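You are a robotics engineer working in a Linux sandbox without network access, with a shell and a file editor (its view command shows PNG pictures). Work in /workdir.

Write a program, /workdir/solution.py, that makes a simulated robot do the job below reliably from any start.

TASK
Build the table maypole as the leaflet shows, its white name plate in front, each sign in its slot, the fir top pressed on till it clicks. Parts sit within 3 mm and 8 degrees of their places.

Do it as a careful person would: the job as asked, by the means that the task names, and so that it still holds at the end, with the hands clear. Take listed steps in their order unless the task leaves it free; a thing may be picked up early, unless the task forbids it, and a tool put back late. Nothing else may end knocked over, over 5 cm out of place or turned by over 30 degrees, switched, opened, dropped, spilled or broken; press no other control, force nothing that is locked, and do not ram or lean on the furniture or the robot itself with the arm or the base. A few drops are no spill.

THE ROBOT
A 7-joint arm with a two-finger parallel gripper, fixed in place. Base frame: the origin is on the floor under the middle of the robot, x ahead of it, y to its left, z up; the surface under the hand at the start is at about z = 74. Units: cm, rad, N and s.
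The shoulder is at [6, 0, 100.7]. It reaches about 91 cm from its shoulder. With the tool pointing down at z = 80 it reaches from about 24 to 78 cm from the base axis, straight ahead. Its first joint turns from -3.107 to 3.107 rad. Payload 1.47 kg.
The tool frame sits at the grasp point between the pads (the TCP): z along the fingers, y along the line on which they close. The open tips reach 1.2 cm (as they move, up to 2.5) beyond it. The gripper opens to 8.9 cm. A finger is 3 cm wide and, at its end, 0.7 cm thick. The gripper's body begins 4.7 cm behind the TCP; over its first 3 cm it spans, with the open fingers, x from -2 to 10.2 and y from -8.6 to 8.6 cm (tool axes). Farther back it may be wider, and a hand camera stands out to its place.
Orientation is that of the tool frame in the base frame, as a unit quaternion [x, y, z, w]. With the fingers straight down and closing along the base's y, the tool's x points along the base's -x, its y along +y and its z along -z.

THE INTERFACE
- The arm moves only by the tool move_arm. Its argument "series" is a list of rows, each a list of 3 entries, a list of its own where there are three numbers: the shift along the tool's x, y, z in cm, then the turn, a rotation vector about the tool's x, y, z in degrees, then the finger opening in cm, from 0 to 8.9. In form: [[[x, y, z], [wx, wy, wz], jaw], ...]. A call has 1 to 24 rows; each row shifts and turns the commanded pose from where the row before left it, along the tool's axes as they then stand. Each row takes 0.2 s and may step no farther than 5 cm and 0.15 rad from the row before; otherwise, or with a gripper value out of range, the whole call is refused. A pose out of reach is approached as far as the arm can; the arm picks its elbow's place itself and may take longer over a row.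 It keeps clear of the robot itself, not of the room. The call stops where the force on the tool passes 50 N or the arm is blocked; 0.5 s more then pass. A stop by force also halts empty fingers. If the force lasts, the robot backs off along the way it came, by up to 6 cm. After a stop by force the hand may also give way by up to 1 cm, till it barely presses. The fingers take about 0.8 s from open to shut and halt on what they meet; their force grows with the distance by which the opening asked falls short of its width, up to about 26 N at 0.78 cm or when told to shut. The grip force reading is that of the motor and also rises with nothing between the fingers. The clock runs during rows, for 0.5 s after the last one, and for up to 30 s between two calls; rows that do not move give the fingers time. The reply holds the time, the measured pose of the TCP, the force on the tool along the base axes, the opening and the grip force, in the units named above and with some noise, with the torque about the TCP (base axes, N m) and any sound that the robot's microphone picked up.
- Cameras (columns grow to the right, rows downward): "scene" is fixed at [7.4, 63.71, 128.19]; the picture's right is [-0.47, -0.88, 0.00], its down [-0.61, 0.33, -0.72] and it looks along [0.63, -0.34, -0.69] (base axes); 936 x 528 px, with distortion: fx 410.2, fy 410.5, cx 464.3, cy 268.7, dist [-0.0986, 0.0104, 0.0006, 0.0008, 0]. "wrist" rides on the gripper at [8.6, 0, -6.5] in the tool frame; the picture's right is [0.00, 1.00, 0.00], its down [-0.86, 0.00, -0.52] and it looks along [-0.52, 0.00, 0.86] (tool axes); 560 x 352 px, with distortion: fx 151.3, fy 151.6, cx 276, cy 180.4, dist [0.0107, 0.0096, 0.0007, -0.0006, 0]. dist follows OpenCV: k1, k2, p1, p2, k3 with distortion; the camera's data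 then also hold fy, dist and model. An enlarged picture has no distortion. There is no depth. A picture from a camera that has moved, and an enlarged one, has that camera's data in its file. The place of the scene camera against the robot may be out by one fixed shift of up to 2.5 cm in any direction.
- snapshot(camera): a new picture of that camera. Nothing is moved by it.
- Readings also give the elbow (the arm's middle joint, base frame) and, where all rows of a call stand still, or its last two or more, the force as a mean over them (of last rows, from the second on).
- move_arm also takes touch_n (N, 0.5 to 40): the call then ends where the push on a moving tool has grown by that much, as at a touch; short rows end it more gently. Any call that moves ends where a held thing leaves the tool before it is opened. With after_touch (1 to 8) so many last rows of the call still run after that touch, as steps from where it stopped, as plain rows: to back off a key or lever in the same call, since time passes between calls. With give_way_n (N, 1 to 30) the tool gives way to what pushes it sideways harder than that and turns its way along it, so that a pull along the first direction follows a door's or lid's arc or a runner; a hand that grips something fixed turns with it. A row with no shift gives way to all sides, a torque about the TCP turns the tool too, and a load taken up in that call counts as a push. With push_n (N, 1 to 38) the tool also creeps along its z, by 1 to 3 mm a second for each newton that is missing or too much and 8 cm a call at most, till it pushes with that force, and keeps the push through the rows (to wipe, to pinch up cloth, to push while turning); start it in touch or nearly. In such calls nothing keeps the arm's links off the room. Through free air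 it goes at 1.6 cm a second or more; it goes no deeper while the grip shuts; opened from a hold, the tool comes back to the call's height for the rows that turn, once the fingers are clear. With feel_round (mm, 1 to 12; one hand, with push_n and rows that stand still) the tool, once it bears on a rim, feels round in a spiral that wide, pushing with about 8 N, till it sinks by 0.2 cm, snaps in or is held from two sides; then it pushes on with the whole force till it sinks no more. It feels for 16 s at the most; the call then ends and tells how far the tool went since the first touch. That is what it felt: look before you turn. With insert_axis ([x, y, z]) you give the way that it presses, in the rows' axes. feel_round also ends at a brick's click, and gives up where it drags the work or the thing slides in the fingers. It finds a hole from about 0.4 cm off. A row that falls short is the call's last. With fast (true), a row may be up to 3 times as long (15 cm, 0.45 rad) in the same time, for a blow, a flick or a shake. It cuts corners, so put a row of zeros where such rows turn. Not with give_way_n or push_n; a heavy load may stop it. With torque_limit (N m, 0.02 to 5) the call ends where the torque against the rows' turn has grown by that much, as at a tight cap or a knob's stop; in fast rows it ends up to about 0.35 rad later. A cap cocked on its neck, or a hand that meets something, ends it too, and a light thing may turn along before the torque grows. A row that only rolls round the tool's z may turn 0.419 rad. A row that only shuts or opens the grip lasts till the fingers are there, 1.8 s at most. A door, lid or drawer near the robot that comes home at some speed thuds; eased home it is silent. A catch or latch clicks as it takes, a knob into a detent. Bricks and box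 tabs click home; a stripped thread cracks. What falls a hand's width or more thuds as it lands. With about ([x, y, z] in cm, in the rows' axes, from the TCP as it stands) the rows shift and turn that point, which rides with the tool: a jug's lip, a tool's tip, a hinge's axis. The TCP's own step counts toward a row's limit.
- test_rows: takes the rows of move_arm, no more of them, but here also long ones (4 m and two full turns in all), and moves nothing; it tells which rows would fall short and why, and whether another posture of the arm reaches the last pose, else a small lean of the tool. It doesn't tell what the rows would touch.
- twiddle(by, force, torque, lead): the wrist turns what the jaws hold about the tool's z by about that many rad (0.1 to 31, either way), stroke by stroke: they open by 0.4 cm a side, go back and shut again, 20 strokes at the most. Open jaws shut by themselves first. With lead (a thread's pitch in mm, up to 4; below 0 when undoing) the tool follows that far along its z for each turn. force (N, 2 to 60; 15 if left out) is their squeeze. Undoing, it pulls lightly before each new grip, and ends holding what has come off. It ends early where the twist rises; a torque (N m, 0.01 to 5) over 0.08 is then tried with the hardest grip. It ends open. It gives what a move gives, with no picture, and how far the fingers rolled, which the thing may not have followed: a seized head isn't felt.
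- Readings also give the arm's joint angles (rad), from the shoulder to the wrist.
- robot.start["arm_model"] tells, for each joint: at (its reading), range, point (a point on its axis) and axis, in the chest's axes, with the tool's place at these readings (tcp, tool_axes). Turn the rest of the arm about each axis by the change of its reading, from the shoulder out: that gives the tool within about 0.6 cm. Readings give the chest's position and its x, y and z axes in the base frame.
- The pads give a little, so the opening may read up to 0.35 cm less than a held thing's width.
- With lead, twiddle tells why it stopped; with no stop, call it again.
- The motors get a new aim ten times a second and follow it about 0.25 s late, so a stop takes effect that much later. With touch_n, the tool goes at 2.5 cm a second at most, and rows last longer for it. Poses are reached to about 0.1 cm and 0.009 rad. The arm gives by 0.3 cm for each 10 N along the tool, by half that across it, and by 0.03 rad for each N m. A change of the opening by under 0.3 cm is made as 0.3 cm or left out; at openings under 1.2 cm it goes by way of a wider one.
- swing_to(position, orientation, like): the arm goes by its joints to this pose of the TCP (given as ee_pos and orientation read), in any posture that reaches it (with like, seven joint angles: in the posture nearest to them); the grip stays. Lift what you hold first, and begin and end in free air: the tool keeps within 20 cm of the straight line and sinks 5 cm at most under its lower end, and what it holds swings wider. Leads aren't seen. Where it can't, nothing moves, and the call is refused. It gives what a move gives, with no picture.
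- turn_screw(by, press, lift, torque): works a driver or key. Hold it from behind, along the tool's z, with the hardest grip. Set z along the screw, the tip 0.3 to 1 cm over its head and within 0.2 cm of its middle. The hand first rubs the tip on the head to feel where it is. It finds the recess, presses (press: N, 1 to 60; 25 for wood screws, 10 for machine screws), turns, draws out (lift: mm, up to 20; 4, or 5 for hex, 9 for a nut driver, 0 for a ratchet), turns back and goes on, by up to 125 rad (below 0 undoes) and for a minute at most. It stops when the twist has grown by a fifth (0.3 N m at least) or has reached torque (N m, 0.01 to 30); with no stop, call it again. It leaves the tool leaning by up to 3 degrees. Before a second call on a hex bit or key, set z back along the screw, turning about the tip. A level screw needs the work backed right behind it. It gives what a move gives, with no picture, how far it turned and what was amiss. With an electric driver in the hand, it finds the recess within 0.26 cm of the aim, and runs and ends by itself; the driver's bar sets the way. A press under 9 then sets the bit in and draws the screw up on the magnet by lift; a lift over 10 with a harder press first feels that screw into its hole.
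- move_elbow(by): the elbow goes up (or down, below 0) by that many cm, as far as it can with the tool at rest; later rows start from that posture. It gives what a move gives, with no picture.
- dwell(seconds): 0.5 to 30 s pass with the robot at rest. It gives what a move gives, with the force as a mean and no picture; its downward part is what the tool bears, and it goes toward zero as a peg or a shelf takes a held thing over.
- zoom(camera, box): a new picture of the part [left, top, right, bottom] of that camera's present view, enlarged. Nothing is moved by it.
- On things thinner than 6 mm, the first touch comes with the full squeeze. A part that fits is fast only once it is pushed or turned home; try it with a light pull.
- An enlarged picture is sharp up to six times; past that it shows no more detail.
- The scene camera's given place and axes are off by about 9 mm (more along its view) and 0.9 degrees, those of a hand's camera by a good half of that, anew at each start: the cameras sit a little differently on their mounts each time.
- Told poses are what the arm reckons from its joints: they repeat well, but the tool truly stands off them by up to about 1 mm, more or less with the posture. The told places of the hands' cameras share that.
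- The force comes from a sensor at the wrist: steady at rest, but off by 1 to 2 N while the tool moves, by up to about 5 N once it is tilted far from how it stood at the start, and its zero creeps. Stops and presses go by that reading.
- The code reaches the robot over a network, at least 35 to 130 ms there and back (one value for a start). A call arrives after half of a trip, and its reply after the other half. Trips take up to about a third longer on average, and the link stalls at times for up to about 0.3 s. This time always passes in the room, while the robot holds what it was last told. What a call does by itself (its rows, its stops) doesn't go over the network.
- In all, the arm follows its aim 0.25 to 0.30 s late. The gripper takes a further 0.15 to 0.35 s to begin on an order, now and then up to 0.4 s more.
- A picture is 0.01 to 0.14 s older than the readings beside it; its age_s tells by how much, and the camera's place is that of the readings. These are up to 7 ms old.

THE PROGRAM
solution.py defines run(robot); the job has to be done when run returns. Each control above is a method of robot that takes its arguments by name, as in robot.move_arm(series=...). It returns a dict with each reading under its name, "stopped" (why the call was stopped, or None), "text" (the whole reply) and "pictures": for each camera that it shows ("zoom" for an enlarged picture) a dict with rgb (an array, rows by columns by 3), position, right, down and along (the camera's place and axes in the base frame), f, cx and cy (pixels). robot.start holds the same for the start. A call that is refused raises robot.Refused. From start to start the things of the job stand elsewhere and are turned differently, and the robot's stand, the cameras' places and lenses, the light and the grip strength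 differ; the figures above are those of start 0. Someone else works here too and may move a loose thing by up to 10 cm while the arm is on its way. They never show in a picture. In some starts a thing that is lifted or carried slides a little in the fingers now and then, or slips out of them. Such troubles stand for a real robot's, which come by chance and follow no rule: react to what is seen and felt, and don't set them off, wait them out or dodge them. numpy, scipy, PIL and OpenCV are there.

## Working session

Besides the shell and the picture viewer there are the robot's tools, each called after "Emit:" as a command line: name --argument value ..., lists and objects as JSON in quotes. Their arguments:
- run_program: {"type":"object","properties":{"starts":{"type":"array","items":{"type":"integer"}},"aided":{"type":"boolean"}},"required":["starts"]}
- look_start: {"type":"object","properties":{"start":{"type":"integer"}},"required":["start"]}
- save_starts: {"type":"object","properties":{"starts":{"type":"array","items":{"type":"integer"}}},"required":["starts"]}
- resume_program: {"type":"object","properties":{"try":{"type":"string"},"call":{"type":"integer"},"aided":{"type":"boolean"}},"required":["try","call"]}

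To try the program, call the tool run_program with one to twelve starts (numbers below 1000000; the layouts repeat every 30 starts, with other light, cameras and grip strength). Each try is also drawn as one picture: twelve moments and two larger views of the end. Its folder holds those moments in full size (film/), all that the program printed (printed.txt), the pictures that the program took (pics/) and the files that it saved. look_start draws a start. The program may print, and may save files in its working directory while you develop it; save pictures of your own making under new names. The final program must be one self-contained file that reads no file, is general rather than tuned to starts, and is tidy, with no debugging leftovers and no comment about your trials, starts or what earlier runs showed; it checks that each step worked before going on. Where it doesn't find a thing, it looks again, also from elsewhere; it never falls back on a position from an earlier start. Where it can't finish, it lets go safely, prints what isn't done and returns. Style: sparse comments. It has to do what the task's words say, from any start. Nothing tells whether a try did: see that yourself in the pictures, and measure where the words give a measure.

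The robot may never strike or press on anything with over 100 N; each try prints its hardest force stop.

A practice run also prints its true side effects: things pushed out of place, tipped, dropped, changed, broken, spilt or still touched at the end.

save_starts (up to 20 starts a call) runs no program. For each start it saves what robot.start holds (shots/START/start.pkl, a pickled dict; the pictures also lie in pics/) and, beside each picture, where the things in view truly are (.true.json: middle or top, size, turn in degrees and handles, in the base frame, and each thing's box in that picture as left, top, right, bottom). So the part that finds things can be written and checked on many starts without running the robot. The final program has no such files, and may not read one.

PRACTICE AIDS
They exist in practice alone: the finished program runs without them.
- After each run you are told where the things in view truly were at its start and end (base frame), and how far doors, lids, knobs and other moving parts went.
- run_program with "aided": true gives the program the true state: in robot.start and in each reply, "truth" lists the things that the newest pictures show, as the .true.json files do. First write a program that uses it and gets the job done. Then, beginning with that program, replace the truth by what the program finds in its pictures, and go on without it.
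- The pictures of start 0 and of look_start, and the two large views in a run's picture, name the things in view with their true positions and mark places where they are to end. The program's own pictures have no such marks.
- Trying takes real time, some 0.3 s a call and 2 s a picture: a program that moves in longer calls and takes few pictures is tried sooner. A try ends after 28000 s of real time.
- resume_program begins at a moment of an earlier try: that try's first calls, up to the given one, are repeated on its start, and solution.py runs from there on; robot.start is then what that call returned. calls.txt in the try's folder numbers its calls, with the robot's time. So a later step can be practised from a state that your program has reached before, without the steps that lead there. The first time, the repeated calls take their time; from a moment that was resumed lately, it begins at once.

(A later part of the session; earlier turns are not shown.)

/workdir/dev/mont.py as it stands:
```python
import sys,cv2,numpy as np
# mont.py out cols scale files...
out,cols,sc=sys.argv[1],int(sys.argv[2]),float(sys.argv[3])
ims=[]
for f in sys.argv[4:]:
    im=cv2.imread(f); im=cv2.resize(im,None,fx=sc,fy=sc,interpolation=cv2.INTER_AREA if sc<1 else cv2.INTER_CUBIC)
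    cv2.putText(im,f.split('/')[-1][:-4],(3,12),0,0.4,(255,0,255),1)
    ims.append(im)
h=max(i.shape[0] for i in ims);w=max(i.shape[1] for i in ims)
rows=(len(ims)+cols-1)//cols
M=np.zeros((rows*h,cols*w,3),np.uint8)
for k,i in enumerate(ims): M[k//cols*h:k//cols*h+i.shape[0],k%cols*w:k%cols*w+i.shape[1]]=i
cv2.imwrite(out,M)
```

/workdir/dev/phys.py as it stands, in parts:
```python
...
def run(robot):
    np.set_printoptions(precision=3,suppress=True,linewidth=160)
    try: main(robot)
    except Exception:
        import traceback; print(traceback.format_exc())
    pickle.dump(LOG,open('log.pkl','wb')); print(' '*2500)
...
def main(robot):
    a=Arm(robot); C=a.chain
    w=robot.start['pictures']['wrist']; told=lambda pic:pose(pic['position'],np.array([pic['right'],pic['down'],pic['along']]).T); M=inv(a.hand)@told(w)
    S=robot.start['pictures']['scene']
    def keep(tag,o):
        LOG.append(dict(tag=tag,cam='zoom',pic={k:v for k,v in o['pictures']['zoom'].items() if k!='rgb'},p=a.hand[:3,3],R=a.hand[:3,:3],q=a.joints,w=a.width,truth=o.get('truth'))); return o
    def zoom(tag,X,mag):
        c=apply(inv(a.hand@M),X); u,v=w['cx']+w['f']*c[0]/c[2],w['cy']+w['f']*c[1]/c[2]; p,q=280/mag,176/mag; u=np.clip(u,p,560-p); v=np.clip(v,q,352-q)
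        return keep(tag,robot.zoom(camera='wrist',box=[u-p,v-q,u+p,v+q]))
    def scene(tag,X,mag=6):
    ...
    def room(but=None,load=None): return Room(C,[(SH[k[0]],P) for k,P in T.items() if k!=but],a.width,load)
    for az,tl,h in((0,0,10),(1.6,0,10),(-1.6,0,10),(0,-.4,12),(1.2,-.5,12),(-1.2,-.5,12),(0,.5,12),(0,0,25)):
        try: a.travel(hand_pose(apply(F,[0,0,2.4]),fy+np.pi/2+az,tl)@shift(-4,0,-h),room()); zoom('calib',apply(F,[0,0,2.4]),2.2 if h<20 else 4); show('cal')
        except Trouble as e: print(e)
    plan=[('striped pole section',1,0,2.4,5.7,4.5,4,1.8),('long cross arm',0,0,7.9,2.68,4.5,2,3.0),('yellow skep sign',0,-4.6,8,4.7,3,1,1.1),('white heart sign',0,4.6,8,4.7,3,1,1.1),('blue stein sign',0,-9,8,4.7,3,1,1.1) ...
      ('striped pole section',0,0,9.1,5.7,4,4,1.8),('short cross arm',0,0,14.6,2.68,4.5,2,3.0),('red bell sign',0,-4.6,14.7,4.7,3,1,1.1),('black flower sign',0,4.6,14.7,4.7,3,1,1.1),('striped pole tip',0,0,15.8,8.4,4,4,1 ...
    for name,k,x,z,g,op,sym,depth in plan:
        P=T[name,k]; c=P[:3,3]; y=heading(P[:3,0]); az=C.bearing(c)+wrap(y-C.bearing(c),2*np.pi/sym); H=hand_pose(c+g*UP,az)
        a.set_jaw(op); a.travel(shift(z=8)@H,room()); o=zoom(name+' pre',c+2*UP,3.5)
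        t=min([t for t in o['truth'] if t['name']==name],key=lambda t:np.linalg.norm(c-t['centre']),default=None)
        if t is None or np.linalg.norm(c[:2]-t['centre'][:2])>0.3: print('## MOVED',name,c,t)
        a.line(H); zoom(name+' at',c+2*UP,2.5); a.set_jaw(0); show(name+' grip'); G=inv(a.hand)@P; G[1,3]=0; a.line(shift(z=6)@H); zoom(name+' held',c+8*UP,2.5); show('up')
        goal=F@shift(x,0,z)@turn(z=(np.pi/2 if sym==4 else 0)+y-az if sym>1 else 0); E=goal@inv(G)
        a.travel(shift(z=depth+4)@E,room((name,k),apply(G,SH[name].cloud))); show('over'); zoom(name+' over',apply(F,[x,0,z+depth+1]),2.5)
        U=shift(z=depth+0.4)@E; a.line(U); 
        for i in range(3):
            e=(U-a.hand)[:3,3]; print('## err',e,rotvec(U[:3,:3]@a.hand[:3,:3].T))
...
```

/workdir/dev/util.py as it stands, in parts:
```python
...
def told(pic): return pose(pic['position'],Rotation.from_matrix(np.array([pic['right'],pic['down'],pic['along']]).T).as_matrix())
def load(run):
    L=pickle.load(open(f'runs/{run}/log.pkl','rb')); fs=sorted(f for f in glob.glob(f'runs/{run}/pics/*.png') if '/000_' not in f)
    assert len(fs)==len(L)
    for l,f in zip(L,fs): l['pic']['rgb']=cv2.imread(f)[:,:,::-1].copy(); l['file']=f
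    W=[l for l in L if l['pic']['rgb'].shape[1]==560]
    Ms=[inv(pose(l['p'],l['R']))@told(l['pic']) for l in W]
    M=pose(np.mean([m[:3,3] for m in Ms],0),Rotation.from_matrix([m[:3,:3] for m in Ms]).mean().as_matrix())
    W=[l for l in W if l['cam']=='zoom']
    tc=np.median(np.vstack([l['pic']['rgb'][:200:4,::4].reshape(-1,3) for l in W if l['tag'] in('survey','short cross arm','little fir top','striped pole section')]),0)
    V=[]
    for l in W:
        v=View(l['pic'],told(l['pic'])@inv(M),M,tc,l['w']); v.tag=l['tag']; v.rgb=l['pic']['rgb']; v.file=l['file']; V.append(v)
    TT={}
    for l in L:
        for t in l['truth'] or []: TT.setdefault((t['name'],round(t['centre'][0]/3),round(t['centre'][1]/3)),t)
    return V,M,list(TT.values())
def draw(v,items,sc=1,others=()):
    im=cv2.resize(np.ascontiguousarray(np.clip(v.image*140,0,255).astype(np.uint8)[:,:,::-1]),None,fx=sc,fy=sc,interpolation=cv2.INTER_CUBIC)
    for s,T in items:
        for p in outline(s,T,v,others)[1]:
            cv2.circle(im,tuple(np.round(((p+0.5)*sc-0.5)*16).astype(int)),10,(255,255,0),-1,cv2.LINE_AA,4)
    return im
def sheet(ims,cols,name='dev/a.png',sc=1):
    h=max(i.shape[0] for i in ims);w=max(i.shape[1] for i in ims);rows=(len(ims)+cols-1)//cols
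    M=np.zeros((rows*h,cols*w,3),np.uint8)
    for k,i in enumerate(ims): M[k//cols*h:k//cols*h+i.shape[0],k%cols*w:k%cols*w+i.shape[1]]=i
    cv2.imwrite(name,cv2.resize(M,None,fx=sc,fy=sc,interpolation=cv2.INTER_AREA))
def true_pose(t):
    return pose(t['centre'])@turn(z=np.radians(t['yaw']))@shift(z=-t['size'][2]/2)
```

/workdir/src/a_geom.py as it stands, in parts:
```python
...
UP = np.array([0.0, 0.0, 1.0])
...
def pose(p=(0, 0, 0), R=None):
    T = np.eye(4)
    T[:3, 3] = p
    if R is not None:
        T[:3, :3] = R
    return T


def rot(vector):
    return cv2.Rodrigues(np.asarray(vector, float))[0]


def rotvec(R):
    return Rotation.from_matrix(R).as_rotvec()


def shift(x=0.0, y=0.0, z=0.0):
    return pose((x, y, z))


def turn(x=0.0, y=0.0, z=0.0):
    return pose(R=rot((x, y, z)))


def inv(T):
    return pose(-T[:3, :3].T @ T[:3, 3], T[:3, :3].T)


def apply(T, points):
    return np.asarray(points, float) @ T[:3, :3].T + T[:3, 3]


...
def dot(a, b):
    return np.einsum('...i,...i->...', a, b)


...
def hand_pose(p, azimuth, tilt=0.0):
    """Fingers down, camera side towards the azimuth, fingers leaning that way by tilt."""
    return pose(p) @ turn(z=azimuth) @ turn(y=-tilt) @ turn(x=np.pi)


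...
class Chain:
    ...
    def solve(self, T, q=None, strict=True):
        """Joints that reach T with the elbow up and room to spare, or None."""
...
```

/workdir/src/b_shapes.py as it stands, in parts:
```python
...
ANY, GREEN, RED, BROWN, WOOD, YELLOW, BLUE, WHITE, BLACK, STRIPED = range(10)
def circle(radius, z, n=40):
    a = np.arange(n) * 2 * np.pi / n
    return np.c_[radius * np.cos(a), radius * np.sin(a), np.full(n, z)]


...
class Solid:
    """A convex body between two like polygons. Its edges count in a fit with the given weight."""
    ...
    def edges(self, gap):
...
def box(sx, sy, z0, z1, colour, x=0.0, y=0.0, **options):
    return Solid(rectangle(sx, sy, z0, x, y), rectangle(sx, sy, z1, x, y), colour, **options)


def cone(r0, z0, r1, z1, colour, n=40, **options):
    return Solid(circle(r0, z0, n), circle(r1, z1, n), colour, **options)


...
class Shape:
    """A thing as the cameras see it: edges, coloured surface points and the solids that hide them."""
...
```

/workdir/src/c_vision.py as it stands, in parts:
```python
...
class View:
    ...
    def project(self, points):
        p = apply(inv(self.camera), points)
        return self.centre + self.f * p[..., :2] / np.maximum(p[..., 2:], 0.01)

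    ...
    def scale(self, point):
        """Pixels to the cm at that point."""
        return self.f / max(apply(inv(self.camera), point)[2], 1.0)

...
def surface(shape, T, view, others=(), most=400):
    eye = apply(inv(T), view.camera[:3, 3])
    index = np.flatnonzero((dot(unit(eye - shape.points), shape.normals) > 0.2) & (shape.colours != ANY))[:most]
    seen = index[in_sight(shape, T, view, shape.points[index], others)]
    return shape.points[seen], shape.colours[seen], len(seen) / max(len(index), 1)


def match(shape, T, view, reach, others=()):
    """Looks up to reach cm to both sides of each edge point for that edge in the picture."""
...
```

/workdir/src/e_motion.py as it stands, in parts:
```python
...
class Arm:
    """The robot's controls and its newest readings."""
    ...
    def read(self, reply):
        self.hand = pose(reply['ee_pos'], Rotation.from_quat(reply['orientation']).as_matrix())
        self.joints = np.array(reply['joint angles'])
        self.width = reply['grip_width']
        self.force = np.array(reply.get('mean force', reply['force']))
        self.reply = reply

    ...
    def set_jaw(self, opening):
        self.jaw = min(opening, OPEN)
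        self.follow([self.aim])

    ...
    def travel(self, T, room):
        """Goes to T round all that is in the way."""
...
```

```bash
cd /workdir && tail -5 runs/010_start1/calls.txt | cut -c1-400; ls runs/010_start1 runs/010_start1/film; python3 dev/mont.py dev/a.png 4 0.8 $(ls runs/010_start14/pics/*zoom.png | sed -n '12,17p;19,24p;26,31p;40,45p')
```

```text
48 63.4 s zoom
49 64.8 s move_arm
50 66.0 s move_arm
51 66.1 s zoom
52 67.7 s move_arm
runs/010_start1:
calls.txt
film
film.png
log.pkl
pics
printed.txt
solution.py

runs/010_start1/film:
00_0s.png
01_7s.png
02_15s.png
03_21s.png
04_27s.png
05_34s.png
06_40s.png
07_46s.png
08_52s.png
09_61s.png
10_66s.png
11_68s.png
```

View /workdir/dev/a.png

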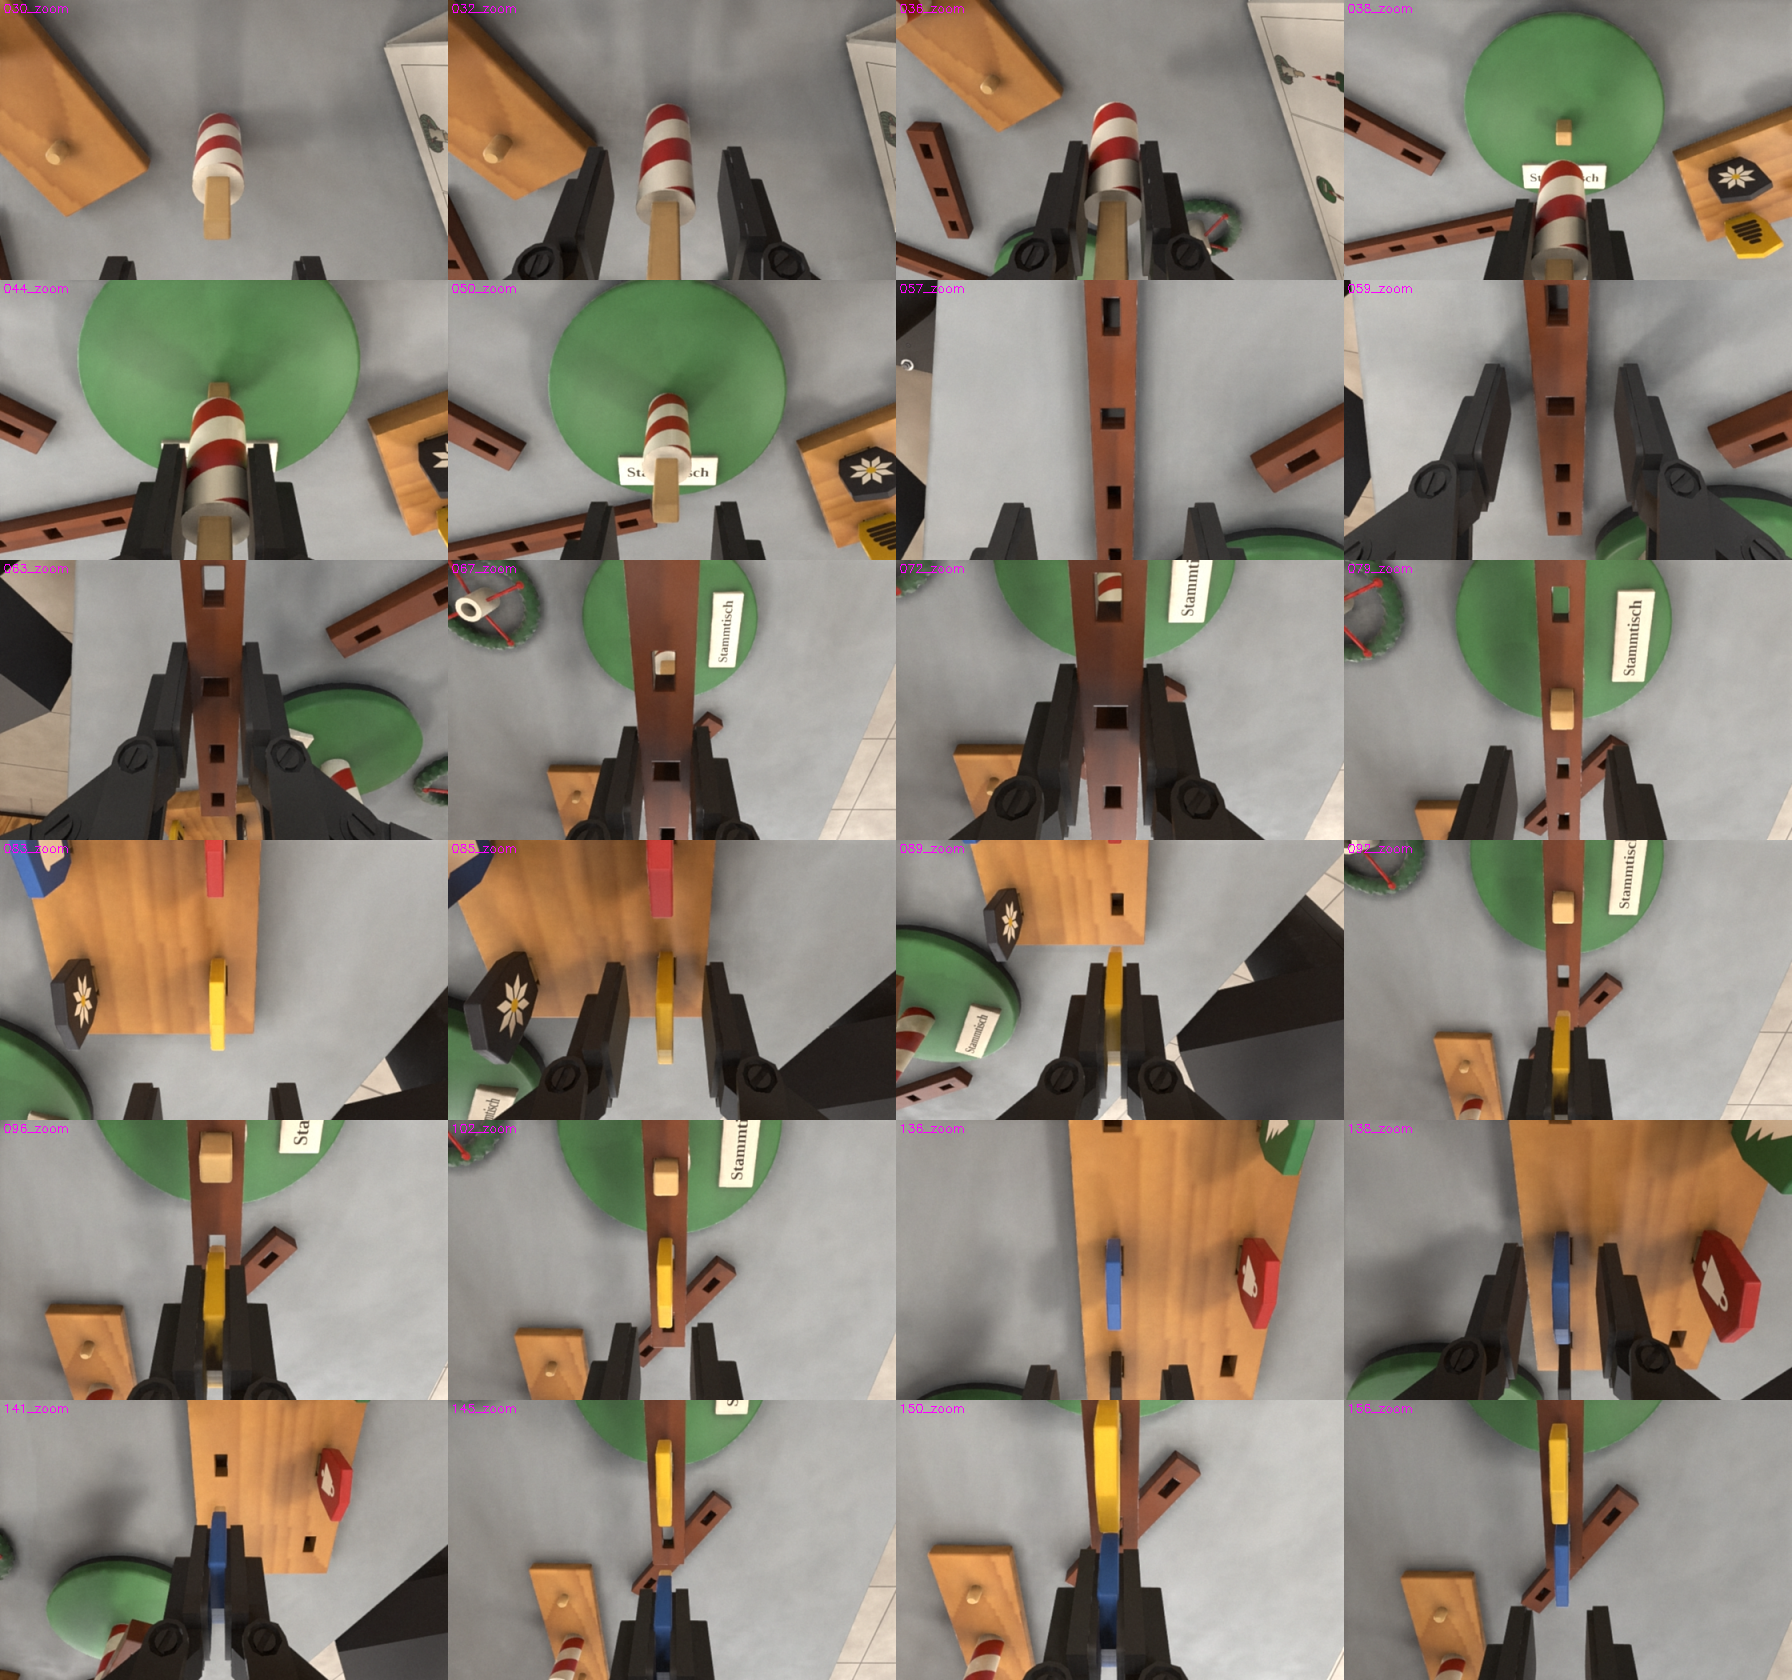

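```bash
cd /workdir && python3 - <<'E'
s=open('dev/phys.py').read()
s=s.replace("import traceback; print(traceback.format_exc())","import traceback; print(traceback.format_exc()[-300:]); print(A[0].reply['text'])")
s=s.replace("LOG=[]","LOG=[];A=[]").replace("a=Arm(robot); C=a.chain","a=Arm(robot); C=a.chain; A.append(a)")
s=s.replace("        a.set_jaw(op); a.travel(shift(z=8)@H,room())","""        for tl in(.2,.35,.5,.65):
            if C.solve(shift(z=8)@H) is None: H=hand_pose(c+(g-1.5)*UP,az,tl)@shift(z=-1.5)
        a.set_jaw(op); a.travel(shift(z=8)@H,room())""")
open('dev/phys.py','w').write(s)
E
cat src/a_geom.py src/b_shapes.py src/b2_parts.py src/e_motion.py dev/phys.py > solution.py
```

```text
(no output)
```

Emit:
run_program --starts '[1,14]' --aided true

```text
start 1: the program ran to its end; ended at 315 s after 279 calls; force stops 0; side effects: none; picture: runs/011_start1/film.png
truly, at the start (base frame, cm): striped pole section middle [9.8, 70.4, 78.2], turned -20.0 degrees; long cross arm middle [1.8, 50.5, 74.6], turned 153.0 degrees; striped pole section middle [11.5, 40.2, 78.2], turned -98.0 degrees; short cross arm middle [13.8, 53.9, 74.6], turned -8.0 degrees; striped pole tip middle [27.8, 58.2, 81.4], turned -51.0 degrees; blue stein sign middle [49.4, 8.8, 77.0], turned -51.0 degrees; yellow skep sign middle [40.1, 10.1, 77.0], turned -51.0 degrees; white heart sign middle [53.6, 3.5, 77.0], turned -51.0 degrees; green fir sign middle [48.7, -0.5, 77.0], turned -51.0 degrees; red bell sign middle [44.4, 4.8, 77.0], turned -51.0 degrees; black flower sign middle [45.1, 14.1, 77.0], turned -51.0 degrees; large wreath middle [47.0, 27.8, 75.4], turned -87.0 degrees; small wreath middle [62.3, 26.2, 75.4], turned -89.0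 degrees; little fir top middle [65.5, 16.4, 76.8], turned -15.0 degrees; maypole foot middle [33.9, 35.4, 76.1], turned -45.0 degrees; peg board middle [27.8, 58.2, 75.2], turned -51.0 degrees
truly, at the end (base frame, cm): striped pole section middle [34.0, 35.4, 87.3], turned -45.0 degrees; long cross arm middle [34.0, 35.3, 82.5], turned -45.0 degrees; striped pole section middle [34.0, 35.4, 80.6], turned -135.0 degrees; short cross arm middle [34.0, 35.4, 89.2], turned -45.0 degrees; striped pole tip middle [34.0, 35.5, 96.0], turned -45.0 degrees; blue stein sign middle [27.6, 41.7, 84.5], turned -45.0 degrees; yellow skep sign middle [30.7, 38.6, 84.5], turned -45.0 degrees; white heart sign middle [37.2, 32.1, 84.5], turned -45.0 degrees; green fir sign middle [40.4, 29.0, 84.5], turned -45.0 degrees; red bell sign middle [30.7, 38.6, 91.2], turned -45.0 degrees; black flower sign middle [37.2, 32.2, 91.2], turned -45.0 degrees; large wreath middle [47.0, 27.8, 75.4], turned -87.0 degrees; small wreath middle [62.3, 26.2, 75.4], turned -89.0 degrees; little fir top middle [65.5, 16.4, 76.8], turned -15.0 degrees; maypole foot middle [33.9, 35.4, 76.1], turned -45.0 degrees; peg board middle [27.9, 58.1, 75.2], turned -51.0 degrees

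start 14: the program ran to its end; ended at 409 s after 367 calls; force stops 0; side effects: none; picture: runs/011_start14/film.png
truly, at the start (base frame, cm): striped pole section middle [9.5, 76.4, 78.2], turned -144.0 degrees; long cross arm middle [13.2, 38.2, 74.6], turned 151.0 degrees; striped pole section middle [31.2, 63.5, 78.2], turned -168.0 degrees; short cross arm middle [19.0, 49.5, 74.6], turned -82.0 degrees; striped pole tip middle [18.8, 66.2, 81.4], turned -46.0 degrees; blue stein sign middle [43.0, 25.4, 77.0], turned -19.0 degrees; yellow skep sign middle [34.5, 21.5, 77.0], turned -19.0 degrees; white heart sign middle [49.4, 23.2, 77.0], turned -19.0 degrees; green fir sign middle [47.4, 17.2, 77.0], turned -19.0 degrees; red bell sign middle [40.9, 19.3, 77.0], turned -19.0 degrees; black flower sign middle [36.5, 27.6, 77.0], turned -19.0 degrees; large wreath middle [42.2, 48.0, 75.4], turned -158.0 degrees; small wreath middle [60.9, 9.9, 75.4], turned -130.0 degrees; little fir top middle [59.7, 25.4, 76.8], turned -49.0 degrees; sign holder middle [42.0, 22.4, 74.8], turned -19.0 degrees; maypole foot middle [30.4, 38.9, 76.1], turned -45.0 degrees
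truly, at the end (base frame, cm): striped pole section middle [30.4, 38.9, 87.3], turned 135.0 degrees; long cross arm middle [30.3, 38.9, 82.5], turned -45.0 degrees; striped pole section middle [30.4, 38.9, 80.6], turned 135.0 degrees; short cross arm middle [30.4, 38.9, 89.2], turned 135.0 degrees; striped pole tip middle [30.4, 38.9, 96.0], turned -45.0 degrees; blue stein sign middle [23.9, 45.2, 84.5], turned -45.0 degrees; yellow skep sign middle [27.1, 42.1, 84.5], turned -45.0 degrees; red bell sign middle [27.2, 42.2, 91.2], turned -45.0 degrees; black flower sign middle [33.7, 35.7, 91.2], turned -46.0 degrees; large wreath middle [30.4, 38.9, 96.7], turned -135.0 degrees; small wreath middle [30.3, 38.9, 99.5], turned -136.0 degrees; little fir top middle [30.4, 38.9, 103.8], turned -44.0 degrees; maypole foot middle [30.4, 38.9, 76.1], turned -45.0 degrees; peg board middle [18.8, 66.2, 75.2], turned -46.0 degrees
```

```bash
cd /workdir && grep -v '^ *$' runs/011_start1/printed.txt | tail -22 | cut -c1-260; grep -v '^ *$' runs/011_start14/printed.txt | grep -v -e '## up' -e '## open' -e '## over' -e '## err' | sed -n '/pole tip grip/,$p' | cut -c1-220; grep -c feel runs/011*/printed.txt; python3 dev/mont.py dev/a.png 2 0.9 $(ls runs/011_start14/pics/*zoom.png | tail -5) $(ls runs/011_start14/pics/*zoom.png | tail -7|head -1)
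```

```text
## open 312.6 [34.05, 35.6, 97.85] [ 0.057  0.115 -0.049] [-0.27  0.45  1.34] 2.18 None j3 0.22 {}
## truth [('long cross arm', [0.14, 0.0, 8.5], -45.0, 0), ('short cross ar', [0.07, 0.07, 15.2], -45.0, 0), ('striped pole t', [0.0, 0.14, 22.0], -45.0, 0)]
H,room()); o=zoom(name+' pre',c+2*UP,3.5)
                   ~~~~~~~~^^^^^^^^^^^^^^^^^^^^^
  File "solution.py", line 490, in travel
    path = room.route(start, goal)
  File "solution.py", line 425, in route
    raise Trouble('no clear way for the arm')
<run_path>.Trouble: no clear way for the arm
t: 315.2
ee_pos: [34.0, 35.52, 103.95]
orientation: [0.924, 0.382, 0.004, 0.001]
force: [-0.2, 0.5, -0.3]
mean force: [-0.08, 0.47, -0.16]
torque: [-0.09, -0.04, -0.01]
grip_width: 3.94
grip_force: 0.0
joint angles: [0.674, -0.098, 0.222, 1.939, 0.016, 1.292, 0.106]
elbow: [7.01, 2.29, 130.38]
joints allow a turn about the tool's z of: [2.967, -3.142]
chest position: [-0.01, -0.01, 100.72]
chest axes: [[1.0, 0.0, 0.0], [0.0, 1.0, 0.0], [0.0, 0.0, 1.0]]
## striped pole tip grip 276.1 [18.72, 66.07, 83.67] [-0.08 -0.13  0.07] [ 0.15  0.78 -0.16] 1.01 None j3 0.30 {}
## truth [([0.0, 0.0, 24.3], -45.0, 0)]
## touch 287.7 [30.22, 38.84, 99.61] [-0.014 -0.029  0.03 ] [ 0.   1.1 -0.4] 1.01 None j3 -0.01 {}
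## down 290.5 [30.27, 38.86, 98.25] [0. 0. 0.] [-0.2  0.8  0.6] 1.01 stopped in row 9: the force on j3 -0.00 {'stopped in row 9': "the force on the tool changed by as much as was asked; the commanded pose now lies on the
## rest [-0.041  0.08  -0.02 ]
## truth [('long cross arm', [-0.07, -0.07, 8.5], -45.0, 0), ('short cross ar', [0.0, 0.0, 15.2], 135.0, 0), ('striped pole t', [0.0, 0.0, 22.0], -45.0, 0)]
## large wreath grip 303.0 [42.17, 48.05, 78.49] [-0.03  0.05  0.09] [-0.07  0.84 -0.11] 1.81 None j3 -0.01 {}
## truth [([-0.07, 0.07, 30.1], -135.0, 1)]
## touch 314.9 [30.38, 38.94, 106.37] [-0.005 -0.055 -0.01 ] [-0.1  0.8 -0.2] 1.81 None j3 0.09 {}
## down 323.2 [30.43, 39.02, 99.77] [0. 0. 0.] [-0.1  0.5  0.8] 1.81 stopped in row 11: the force o j3 0.10 {'stopped in row 11': "the force on the tool changed by as much as was asked; the commanded pose now lies on the
## rest [ 0.036  0.126 -0.02 ]
## truth [('long cross arm', [-0.07, -0.07, 8.5], -45.0, 0), ('short cross ar', [0.0, 0.0, 15.2], 135.0, 0), ('large wreath', [0.0, 0.0, 22.7], -135.0, 0)]
## small wreath grip 333.4 [60.71, 9.72, 78.27] [-0.19 -0.18 -0.13] [0.01 0.46 0.19] 1.81 None j3 -0.19 {}
## truth [([0.0, 0.0, 30.1], -136.0, 0)]
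## touch 344.6 [30.07, 38.78, 106.1] [-0.128 -0.027 -0.08 ] [ 0.3  0.7 -0.3] 1.81 None j3 0.15 {}
## down 349.6 [30.19, 38.85, 102.33] [0. 0. 0.] [0.4 0.4 0.4] 1.81 stopped in row 21: the force o j3 0.16 {'stopped in row 21': "the force on the tool changed by as much as was asked; the commanded pose now lies on the r
## rest [-0.034  0.142 -0.04 ]
## truth [('long cross arm', [-0.07, -0.07, 8.5], -45.0, 0), ('short cross ar', [0.0, 0.0, 15.2], 135.0, 0), ('small wreath', [-0.07, -0.07, 25.5], -136.0, 0)]
## little fir top grip 361.8 [59.53, 25.32, 76.75] [-0.17 -0.08 -0.1 ] [-0.04  0.18 -0.38] 3.57 None j3 -0.03 {}
## truth [([0.0, 0.0, 31.6], -44.0, 0)]
## touch 373.2 [30.3, 38.7, 104.52] [-0.056 -0.143 -0.029] [0.2 0.7 0.2] 3.57 None j3 0.24 {}
## down 375.3 [30.34, 38.8, 103.79] [0. 0. 0.] [0.2 0.6 0.8] 3.57 stopped in row 6: the force on j3 0.25 {'stopped in row 6': "the force on the tool changed by as much as was asked; the commanded pose now lies on the row
## rest [0.061 0.034 0.14 ]
## press 376.1 [30.27, 38.79, 103.77] [-0.07 -0.01  0.13] [0.4 0.5 3.1] 3.57 None j3 0.25 {}
## press 376.9 [30.31, 38.74, 103.77] [-0.03 -0.06  0.28] [0.2 0.3 4.4] 3.57 None j3 0.25 {}
## press 377.6 [30.36, 38.81, 103.79] [0.02 0.01 0.45] [0.  0.3 6. ] 3.57 None j3 0.25 {}
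## press 378.4 [30.34, 38.8, 103.78] [0.   0.   0.59] [-0.2  0.2  8.6] 3.57 None j3 0.25 {}
## press 379.2 [30.33, 38.81, 103.77] [-0.01  0.01  0.73] [-0.2  0.3 10.2] 3.57 None j3 0.25 {}
## press 379.9 [30.35, 38.86, 103.73] [0.01 0.06 0.84] [ 0.1  0.2 13.1] 3.57 None j3 0.25 {}
## press 380.7 [30.37, 38.91, 103.72] [0.03 0.11 0.98] [ 0.   0.4 14.4] 3.57 None j3 0.25 {}
## press 381.5 [30.37, 38.9, 103.7] [0.03 0.1  1.11] [ 0.1  0.5 16.1] 3.57 None j3 0.25 {}
## press 382.3 [30.39, 38.89, 103.6] [0.05 0.09 1.16] [ 0.5  0.4 18. ] 3.57 None j3 0.25 {'heard': 'snap'}
## press 383.0 [30.46, 38.92, 103.62] [0.12 0.12 1.33] [ 0.3  0.4 20.6] 3.57 None j3 0.25 {}
## press 383.8 [30.47, 38.95, 103.61] [0.13 0.15 1.47] [ 0.3  0.6 21.8] 3.57 None j3 0.25 {}
## press 384.6 [30.4, 39.01, 103.58] [0. 0. 0.] [ 0.2  0.6 22.7] 3.57 None j3 0.25 {}
## truth [('striped pole s', [0.0, 0.0, 13.3], 135.0, 0), ('long cross arm', [-0.07, -0.07, 8.5], -45.0, 0), ('striped pole s', [0.0, 0.0, 6.6], 135.0, 0), ('short cross ar', [0.0, 0.0, 15.2], 135.0, 0), ('striped pole t
runs/011_start1/printed.txt:1
runs/011_start14/printed.txt:0
```

View /workdir/dev/a.png

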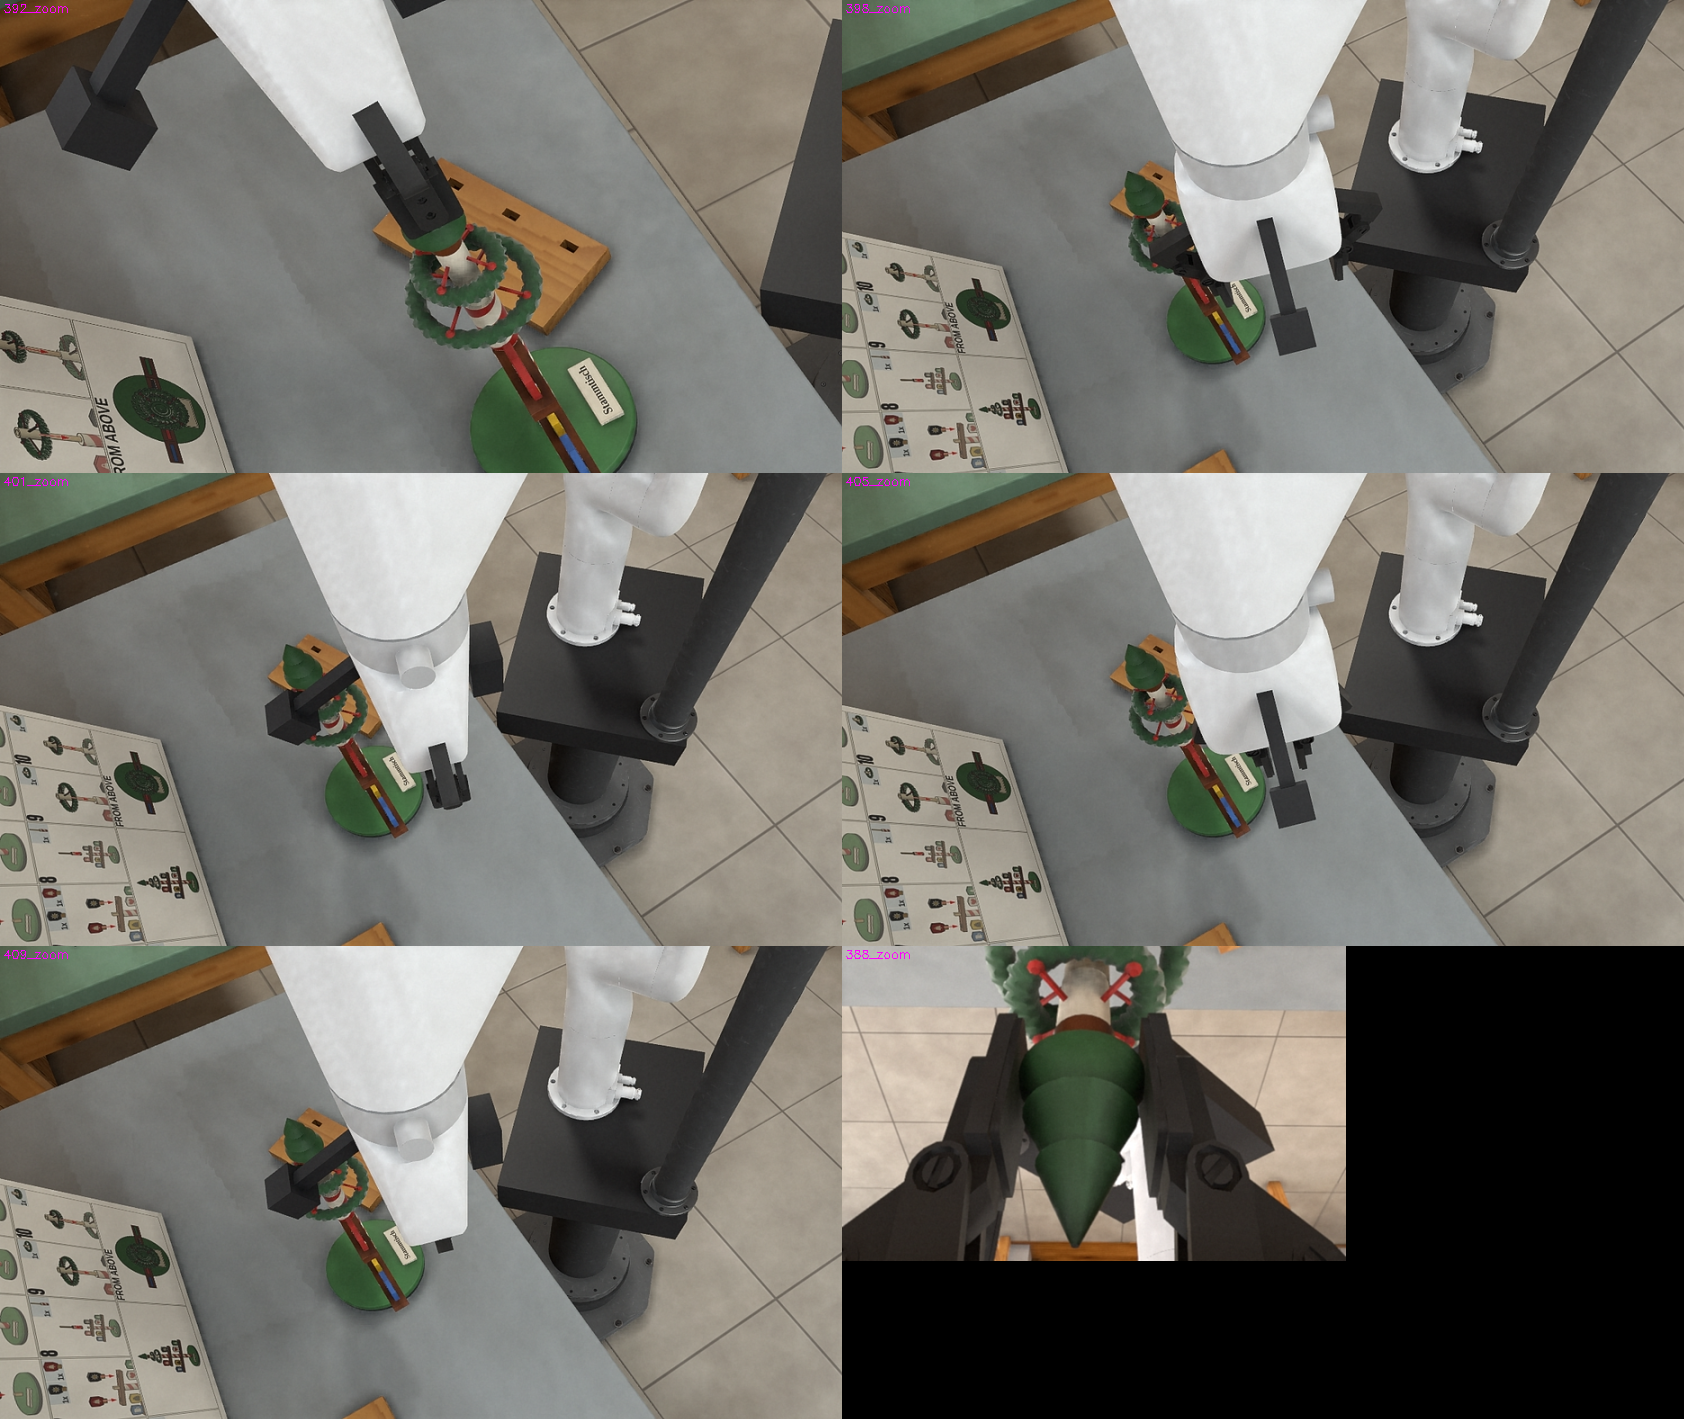

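```bash
cd /workdir && python3 - <<'E'
import cv2,glob,numpy as np
fs=sorted(glob.glob('runs/011_start14/pics/*zoom.png'))
ims=[cv2.resize(cv2.imread(fs[i]),None,fx=1.5,fy=1.5,interpolation=cv2.INTER_CUBIC) for i in (7,9)]
sc=[cv2.imread(f) for f in fs if cv2.imread(f).shape[1]>600]
ims+=[sc[0][:525,:840],cv2.imread('shots/2/pics/'+sorted(__import__('os').listdir('shots/2/pics'))[1])[:525,:840]]
cv2.imwrite('dev/a.png',np.vstack([np.hstack(ims[:2]),np.hstack(ims[2:])]))
E
```

```text
(no output)
```

View /workdir/dev/a.png

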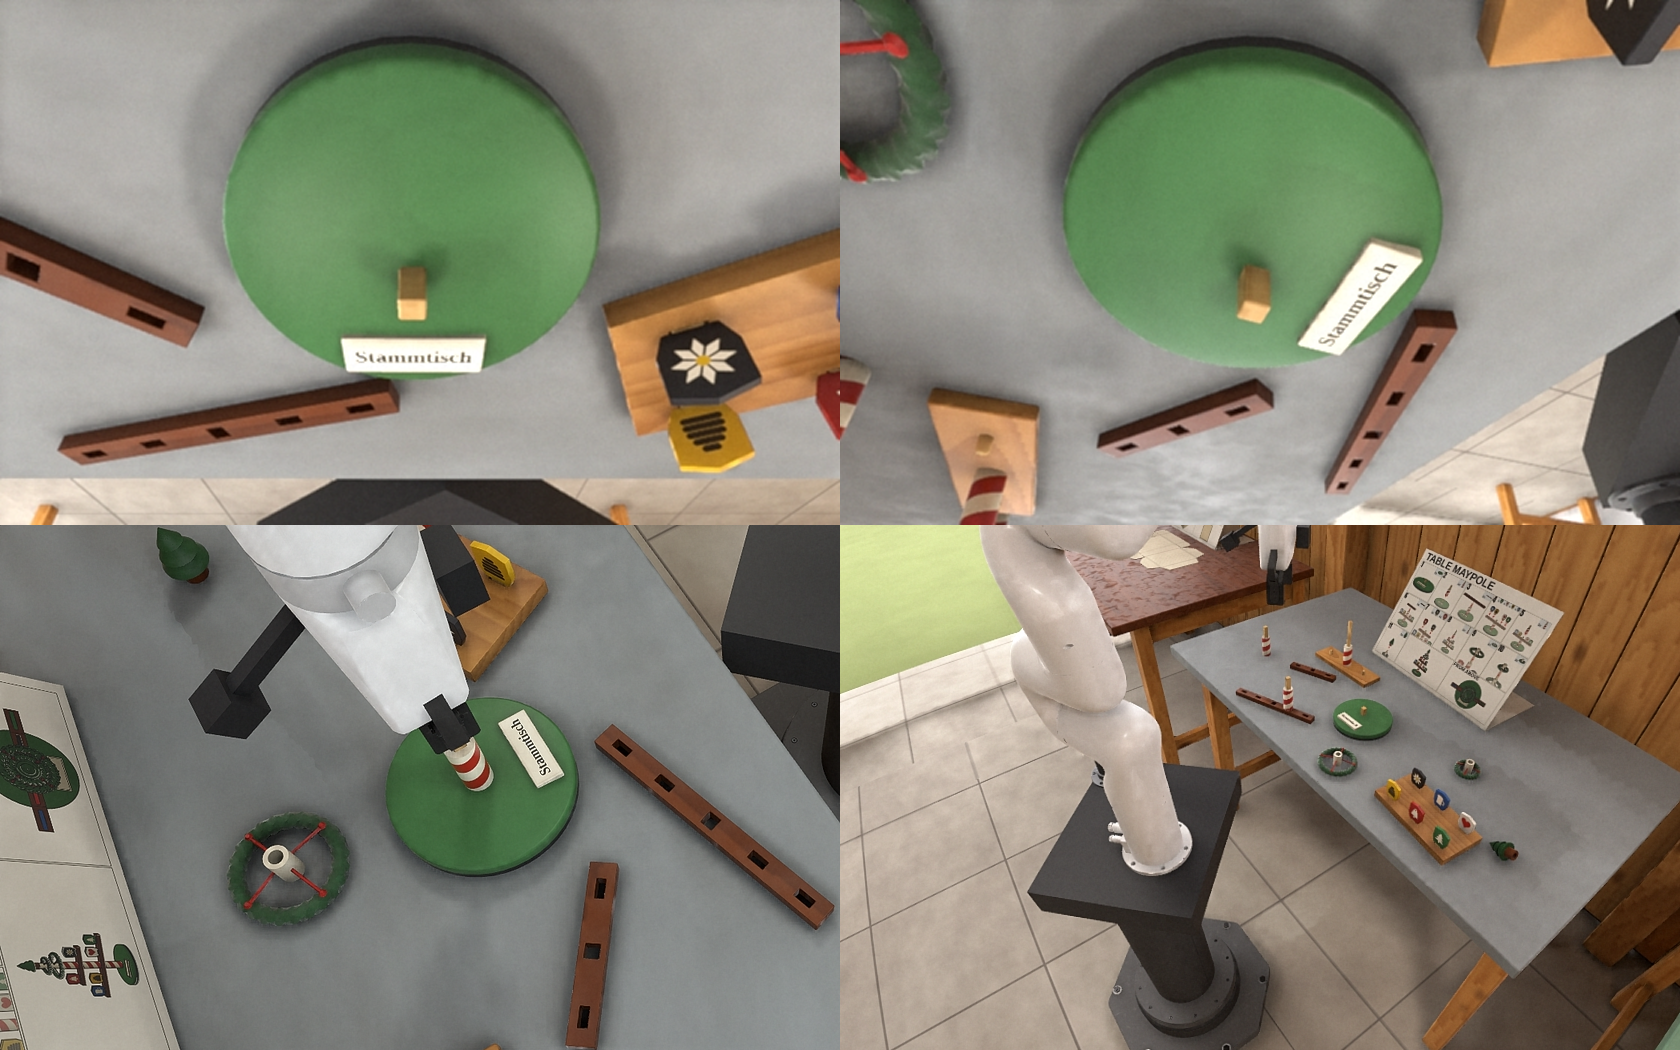

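```bash
cd /workdir && sed -i "s/if l\['tag'\] in('survey','short cross arm','little fir top','striped pole section')/if l['tag'] in('survey','short cross arm','little fir top','striped pole section') or 'arm pre' in l['tag'] or 'section pre' in l['tag']/; s/^def load(run):/def load(run,tags=None):/; s/    for l in W:\$/    for l in W:\n        if tags and not any(t in l['tag'] for t in tags): continue/" dev/util.py && cat > dev/t8.py <<'E'
for f in('src/a_geom.py','src/b_shapes.py','src/b2_parts.py','src/c_vision.py','dev/util.py'): exec(open(f).read())
from types import SimpleNamespace as N
D=dict(foot=dict(rb=7.0,hb=0.8,rg=6.97,hg=1.9,rt=6.6,peg=1.0,top=4.2,px=6.2,py=2.2,pc=-4.3,ph=2.55),
 holder=dict(L=20,W=10,H=1.6),board=dict(L=20,W=6,H=1.2,x=6.7,r=0.45,h=2.4),leaflet=dict(w=21,y0=-9.65,y1=3.8,z=26.5,z0=0.0))
def build(k,d):
    d=N(**d)
    if k=='foot': return Shape([cone(d.rb,0,d.rb,d.hb,BLACK,96,weight=.5),cone(d.rg,d.hb,d.rg,d.hg,GREEN,96,weight=.5),cone(d.rg,d.hg,d.rt,2.4,GREEN,96,weight=.5),box(d.peg,d.peg,2.4,d.top,WOOD,bevel=0.1,weight=2),box(d.px,d.py,2.4,d.ph,WHITE,y=d.pc,bevel=0.04)],gap=0.2)
    if k=='holder': return Shape([box(d.L,d.W,0,d.H,WOOD)],gap=.3)
    if k=='board': return Shape([box(d.L,d.W,0,d.H,WOOD)]+[Solid(circle(d.r,d.H)+(x,0,0),circle(d.r,d.h)+(x,0,0),WOOD) for x in(-d.x,d.x)],gap=.3)
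    if k=='leaflet':
        s=np.array([(-d.w,d.y0,d.z0),(d.w,d.y0,d.z0),(d.w,d.y1,d.z),(-d.w,d.y1,d.z)]); return Shape([Solid(s,s+(0,.1,-.05),WHITE)],gap=.5)
K={'maypole foot':'foot','sign holder':'holder','peg board':'board','leaflet':'leaflet'}
S={k:build(k,d) for k,d in D.items()}
MM=pickle.load(open('dev/mounts2.pkl','rb')); inst=[]
for run in list(MM)+['011_start1','011_start14']:
    V,M,TT=load(run,['calib','survey'] if run[:3]=='011' else['calib','survey','over'])
    for v in V: v.mount=MM.setdefault(run,M); v.h0=v.hand.copy()
    for t in TT:
        if t['name'] in K and (run[:3]=='007' or 'foot' in t['name']):
            T=true_pose(t); k=K[t['name']]; inst.append(dict(k=k,T=T,T0=T.copy(),vs=[v for v in V if surface(S[k],T,v)[2]>0.3],run=run))
for reach in(1.0,0.8,0.6,0.4,0.3,0.25,0.2,0.15,0.1,0.1,0.07,0.07,0.05,0.05):
    S={k:build(k,d) for k,d in D.items()}; idx={}
    def I(key,n):
        if key not in idx: o=sum(len(a) for a in idx.values()); idx[key]=np.arange(o,o+n)
        return idx[key]
    dE={}
    for k,d in D.items():
        dE[k]=[]
        for n in d:
            for eps in(1e-5,-1e-5):
                e=build(k,dict(d,**{n:d[n]+eps})).edges
                if len(e)==len(S[k].edges): break
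            dE[k].append((e[:,:3]-S[k].edges[:,:3])/eps*(reach<.35 or k=='leaflet'))
        dE[k]=np.array(dE[k])
    H=np.zeros((900,900));g=np.zeros(900);errs={}
    for ii,i in enumerate(inst):
        T=i['T'];s=S[i['k']]; rc=reach*(3 if i['k']=='leaflet' else 1)
        for vi,v in enumerate(i['vs']):
            P,found,normal,w,_,index=match(s,T,v,rc); cam=v.camera; W=apply(T,P); p=apply(inv(cam),W)
            pull=np.c_[normal,-dot(normal,p[:,:2])/p[:,2]]*v.f/p[:,2:]@cam[:3,:3].T
            J=np.hstack([pull,np.cross(W-T[:3,3],pull),-pull@v.hand[:3,:3],-np.cross(W-cam[:3,3],pull)@cam[:3,:3],-pull,np.einsum('dni,ni->nd',dE[i['k']][:,index],pull@T[:3,:3])])
            c=np.r_[I(ii,6),I(i['run'],6),I((ii,vi),3),I(i['k'],len(D[i['k']]))]
            e=dot(found-v.project(W),normal); errs.setdefault(i['k'],[]).append(np.median(abs(e[w>0.03]))/v.scale(T[:3,3])); w=6*w/(1+(e/max(0.7,0.4*rc*v.scale(T[:3,3])))**2)**2*(1 if i['k']=='foot' else .1)
            H[np.ix_(c,c)]+=J.T@(J*w[:,None]); g[c]+=J.T@(w*e)
            c=I((ii,vi),3); H[c,c]+=1/0.003**2; g[c]-=(v.hand[:3,3]-v.h0[:3,3])/0.003**2
        c=I(ii,6); sp=np.array([0.05,0.05,0.05,1e-3,1e-3,0.003]); H[c,c]+=1/sp**2; g[c]-=np.r_[T[:3,3]-i['T0'][:3,3],rotvec(T[:3,:3]@i['T0'][:3,:3].T)]/sp**2
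    x=np.linalg.solve(H+np.eye(900)*20,g)
    for run in MM: MM[run]=pose(x[idx[run]][:3])@MM[run]@turn(*x[idx[run]][3:])
    for k,d in D.items():
        for n,dx in zip(d,x[idx[k]]): d[n]+=dx
    for ii,i in enumerate(inst):
        y=x[idx[ii]]; i['T']=pose(i['T'][:3,3]+y[:3],rot(y[3:])@i['T'][:3,:3])
        for vi,v in enumerate(i['vs']): v.mount=MM[i['run']]; v.hand=pose(x[idx[ii,vi]])@v.hand
print({k:np.mean(e).round(3) for k,e in errs.items()})
for k,d in D.items(): print(k,' '.join(f'{n}={v:.3f}' for n,v in d.items()))
for run in MM:
    print(run,MM[run][:3,3]-M[:3,3],np.degrees(rotvec(M[:3,:3].T@MM[run][:3,:3])))
    print('  d',[(i['k'],(i['T']-i['T0'])[:3,3].round(2)) for i in inst if i['run']==run])
pickle.dump(MM,open('dev/mounts3.pkl','wb'))
ims=[draw(v,[(S['foot'],inst[-1]['T'])],1.5) for v in inst[-1]['vs'][2:4]]
for run in('007_start4','007_start27'):
    L=[i for i in inst if i['run']==run]; ims.append(draw(L[0]['vs'][0],[(S[i['k']],i['T']) for i in L],1.5))
sheet(ims,2)
E
time python3 dev/t8.py
```

```text
{'board': np.float64(nan), 'foot': np.float64(nan), 'leaflet': np.float64(nan), 'holder': np.float64(nan)}
foot rb=6.626 hb=0.359 rg=6.642 hg=1.843 rt=6.303 peg=0.962 top=4.096 px=5.939 py=2.110 pc=-4.121 ph=2.553
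holder L=18.018 W=5.733 H=4.038
board L=19.630 W=3.759 H=-2.113 x=5.913 r=-0.193 h=1.921
leaflet w=20.895 y0=-13.353 y1=-10.644 z=34.380 z0=16.425
007_start4 [ 0.334 -0.413  1.522] [-3.594  0.005  1.698]
  d [('board', array([0.02, 0.01, 0.01])), ('foot', array([0.1 , 0.14, 0.43])), ('leaflet', array([0.48, 0.69, 0.23])), ('holder', array([-0.69, -0.12, -0.3 ]))]
007_start10 [0.362 0.167 1.312] [-1.583  0.323 -0.138]
  d [('foot', array([-0.03, -0.01, -0.25])), ('board', array([-0.86, -0.75, -0.31])), ('leaflet', array([-0.29, -0.36, -0.11])), ('holder', array([-0.61, -0.46, -0.14]))]
007_start22 [ 0.268 -0.24   0.944] [-1.551  0.713  0.26 ]
  d [('board', array([-0.09, -0.04,  0.03])), ('foot', array([ 0.04, -0.02, -0.15])), ('leaflet', array([-0.18, -0.21, -0.17])), ('holder', array([0.07, 0.04, 0.03]))]
007_start27 [ 0.491 -0.266  1.177] [-1.186  1.706 -2.52 ]
  d [('board', array([-0.08, -0.15,  0.01])), ('foot', array([ 0.04, -0.02, -0.18])), ('leaflet', array([-0.01,  0.  ,  0.02])), ('holder', array([ 0.22,  0.17, -0.01]))]
011_start1 [-0.502 -0.046 -0.136] [ 0.3   -0.137 -0.243]
  d [('foot', array([ 0.05, -0.01,  0.05]))]
011_start14 [0.35  0.154 0.242] [ 0.35   0.563 -0.154]
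  d [('foot', array([-0.01,  0.01, -0.08]))]
numpy/_core/fromnumeric.py:3860: RuntimeWarning: Mean of empty slice.
  return _methods._mean(a, axis=axis, dtype=dtype,
numpy/_core/_methods.py:144: RuntimeWarning: invalid value encountered in scalar divide
  ret = ret.dtype.type(ret / rcount)

real	0m19.046s
user	0m26.729s
sys	0m0.748s
```

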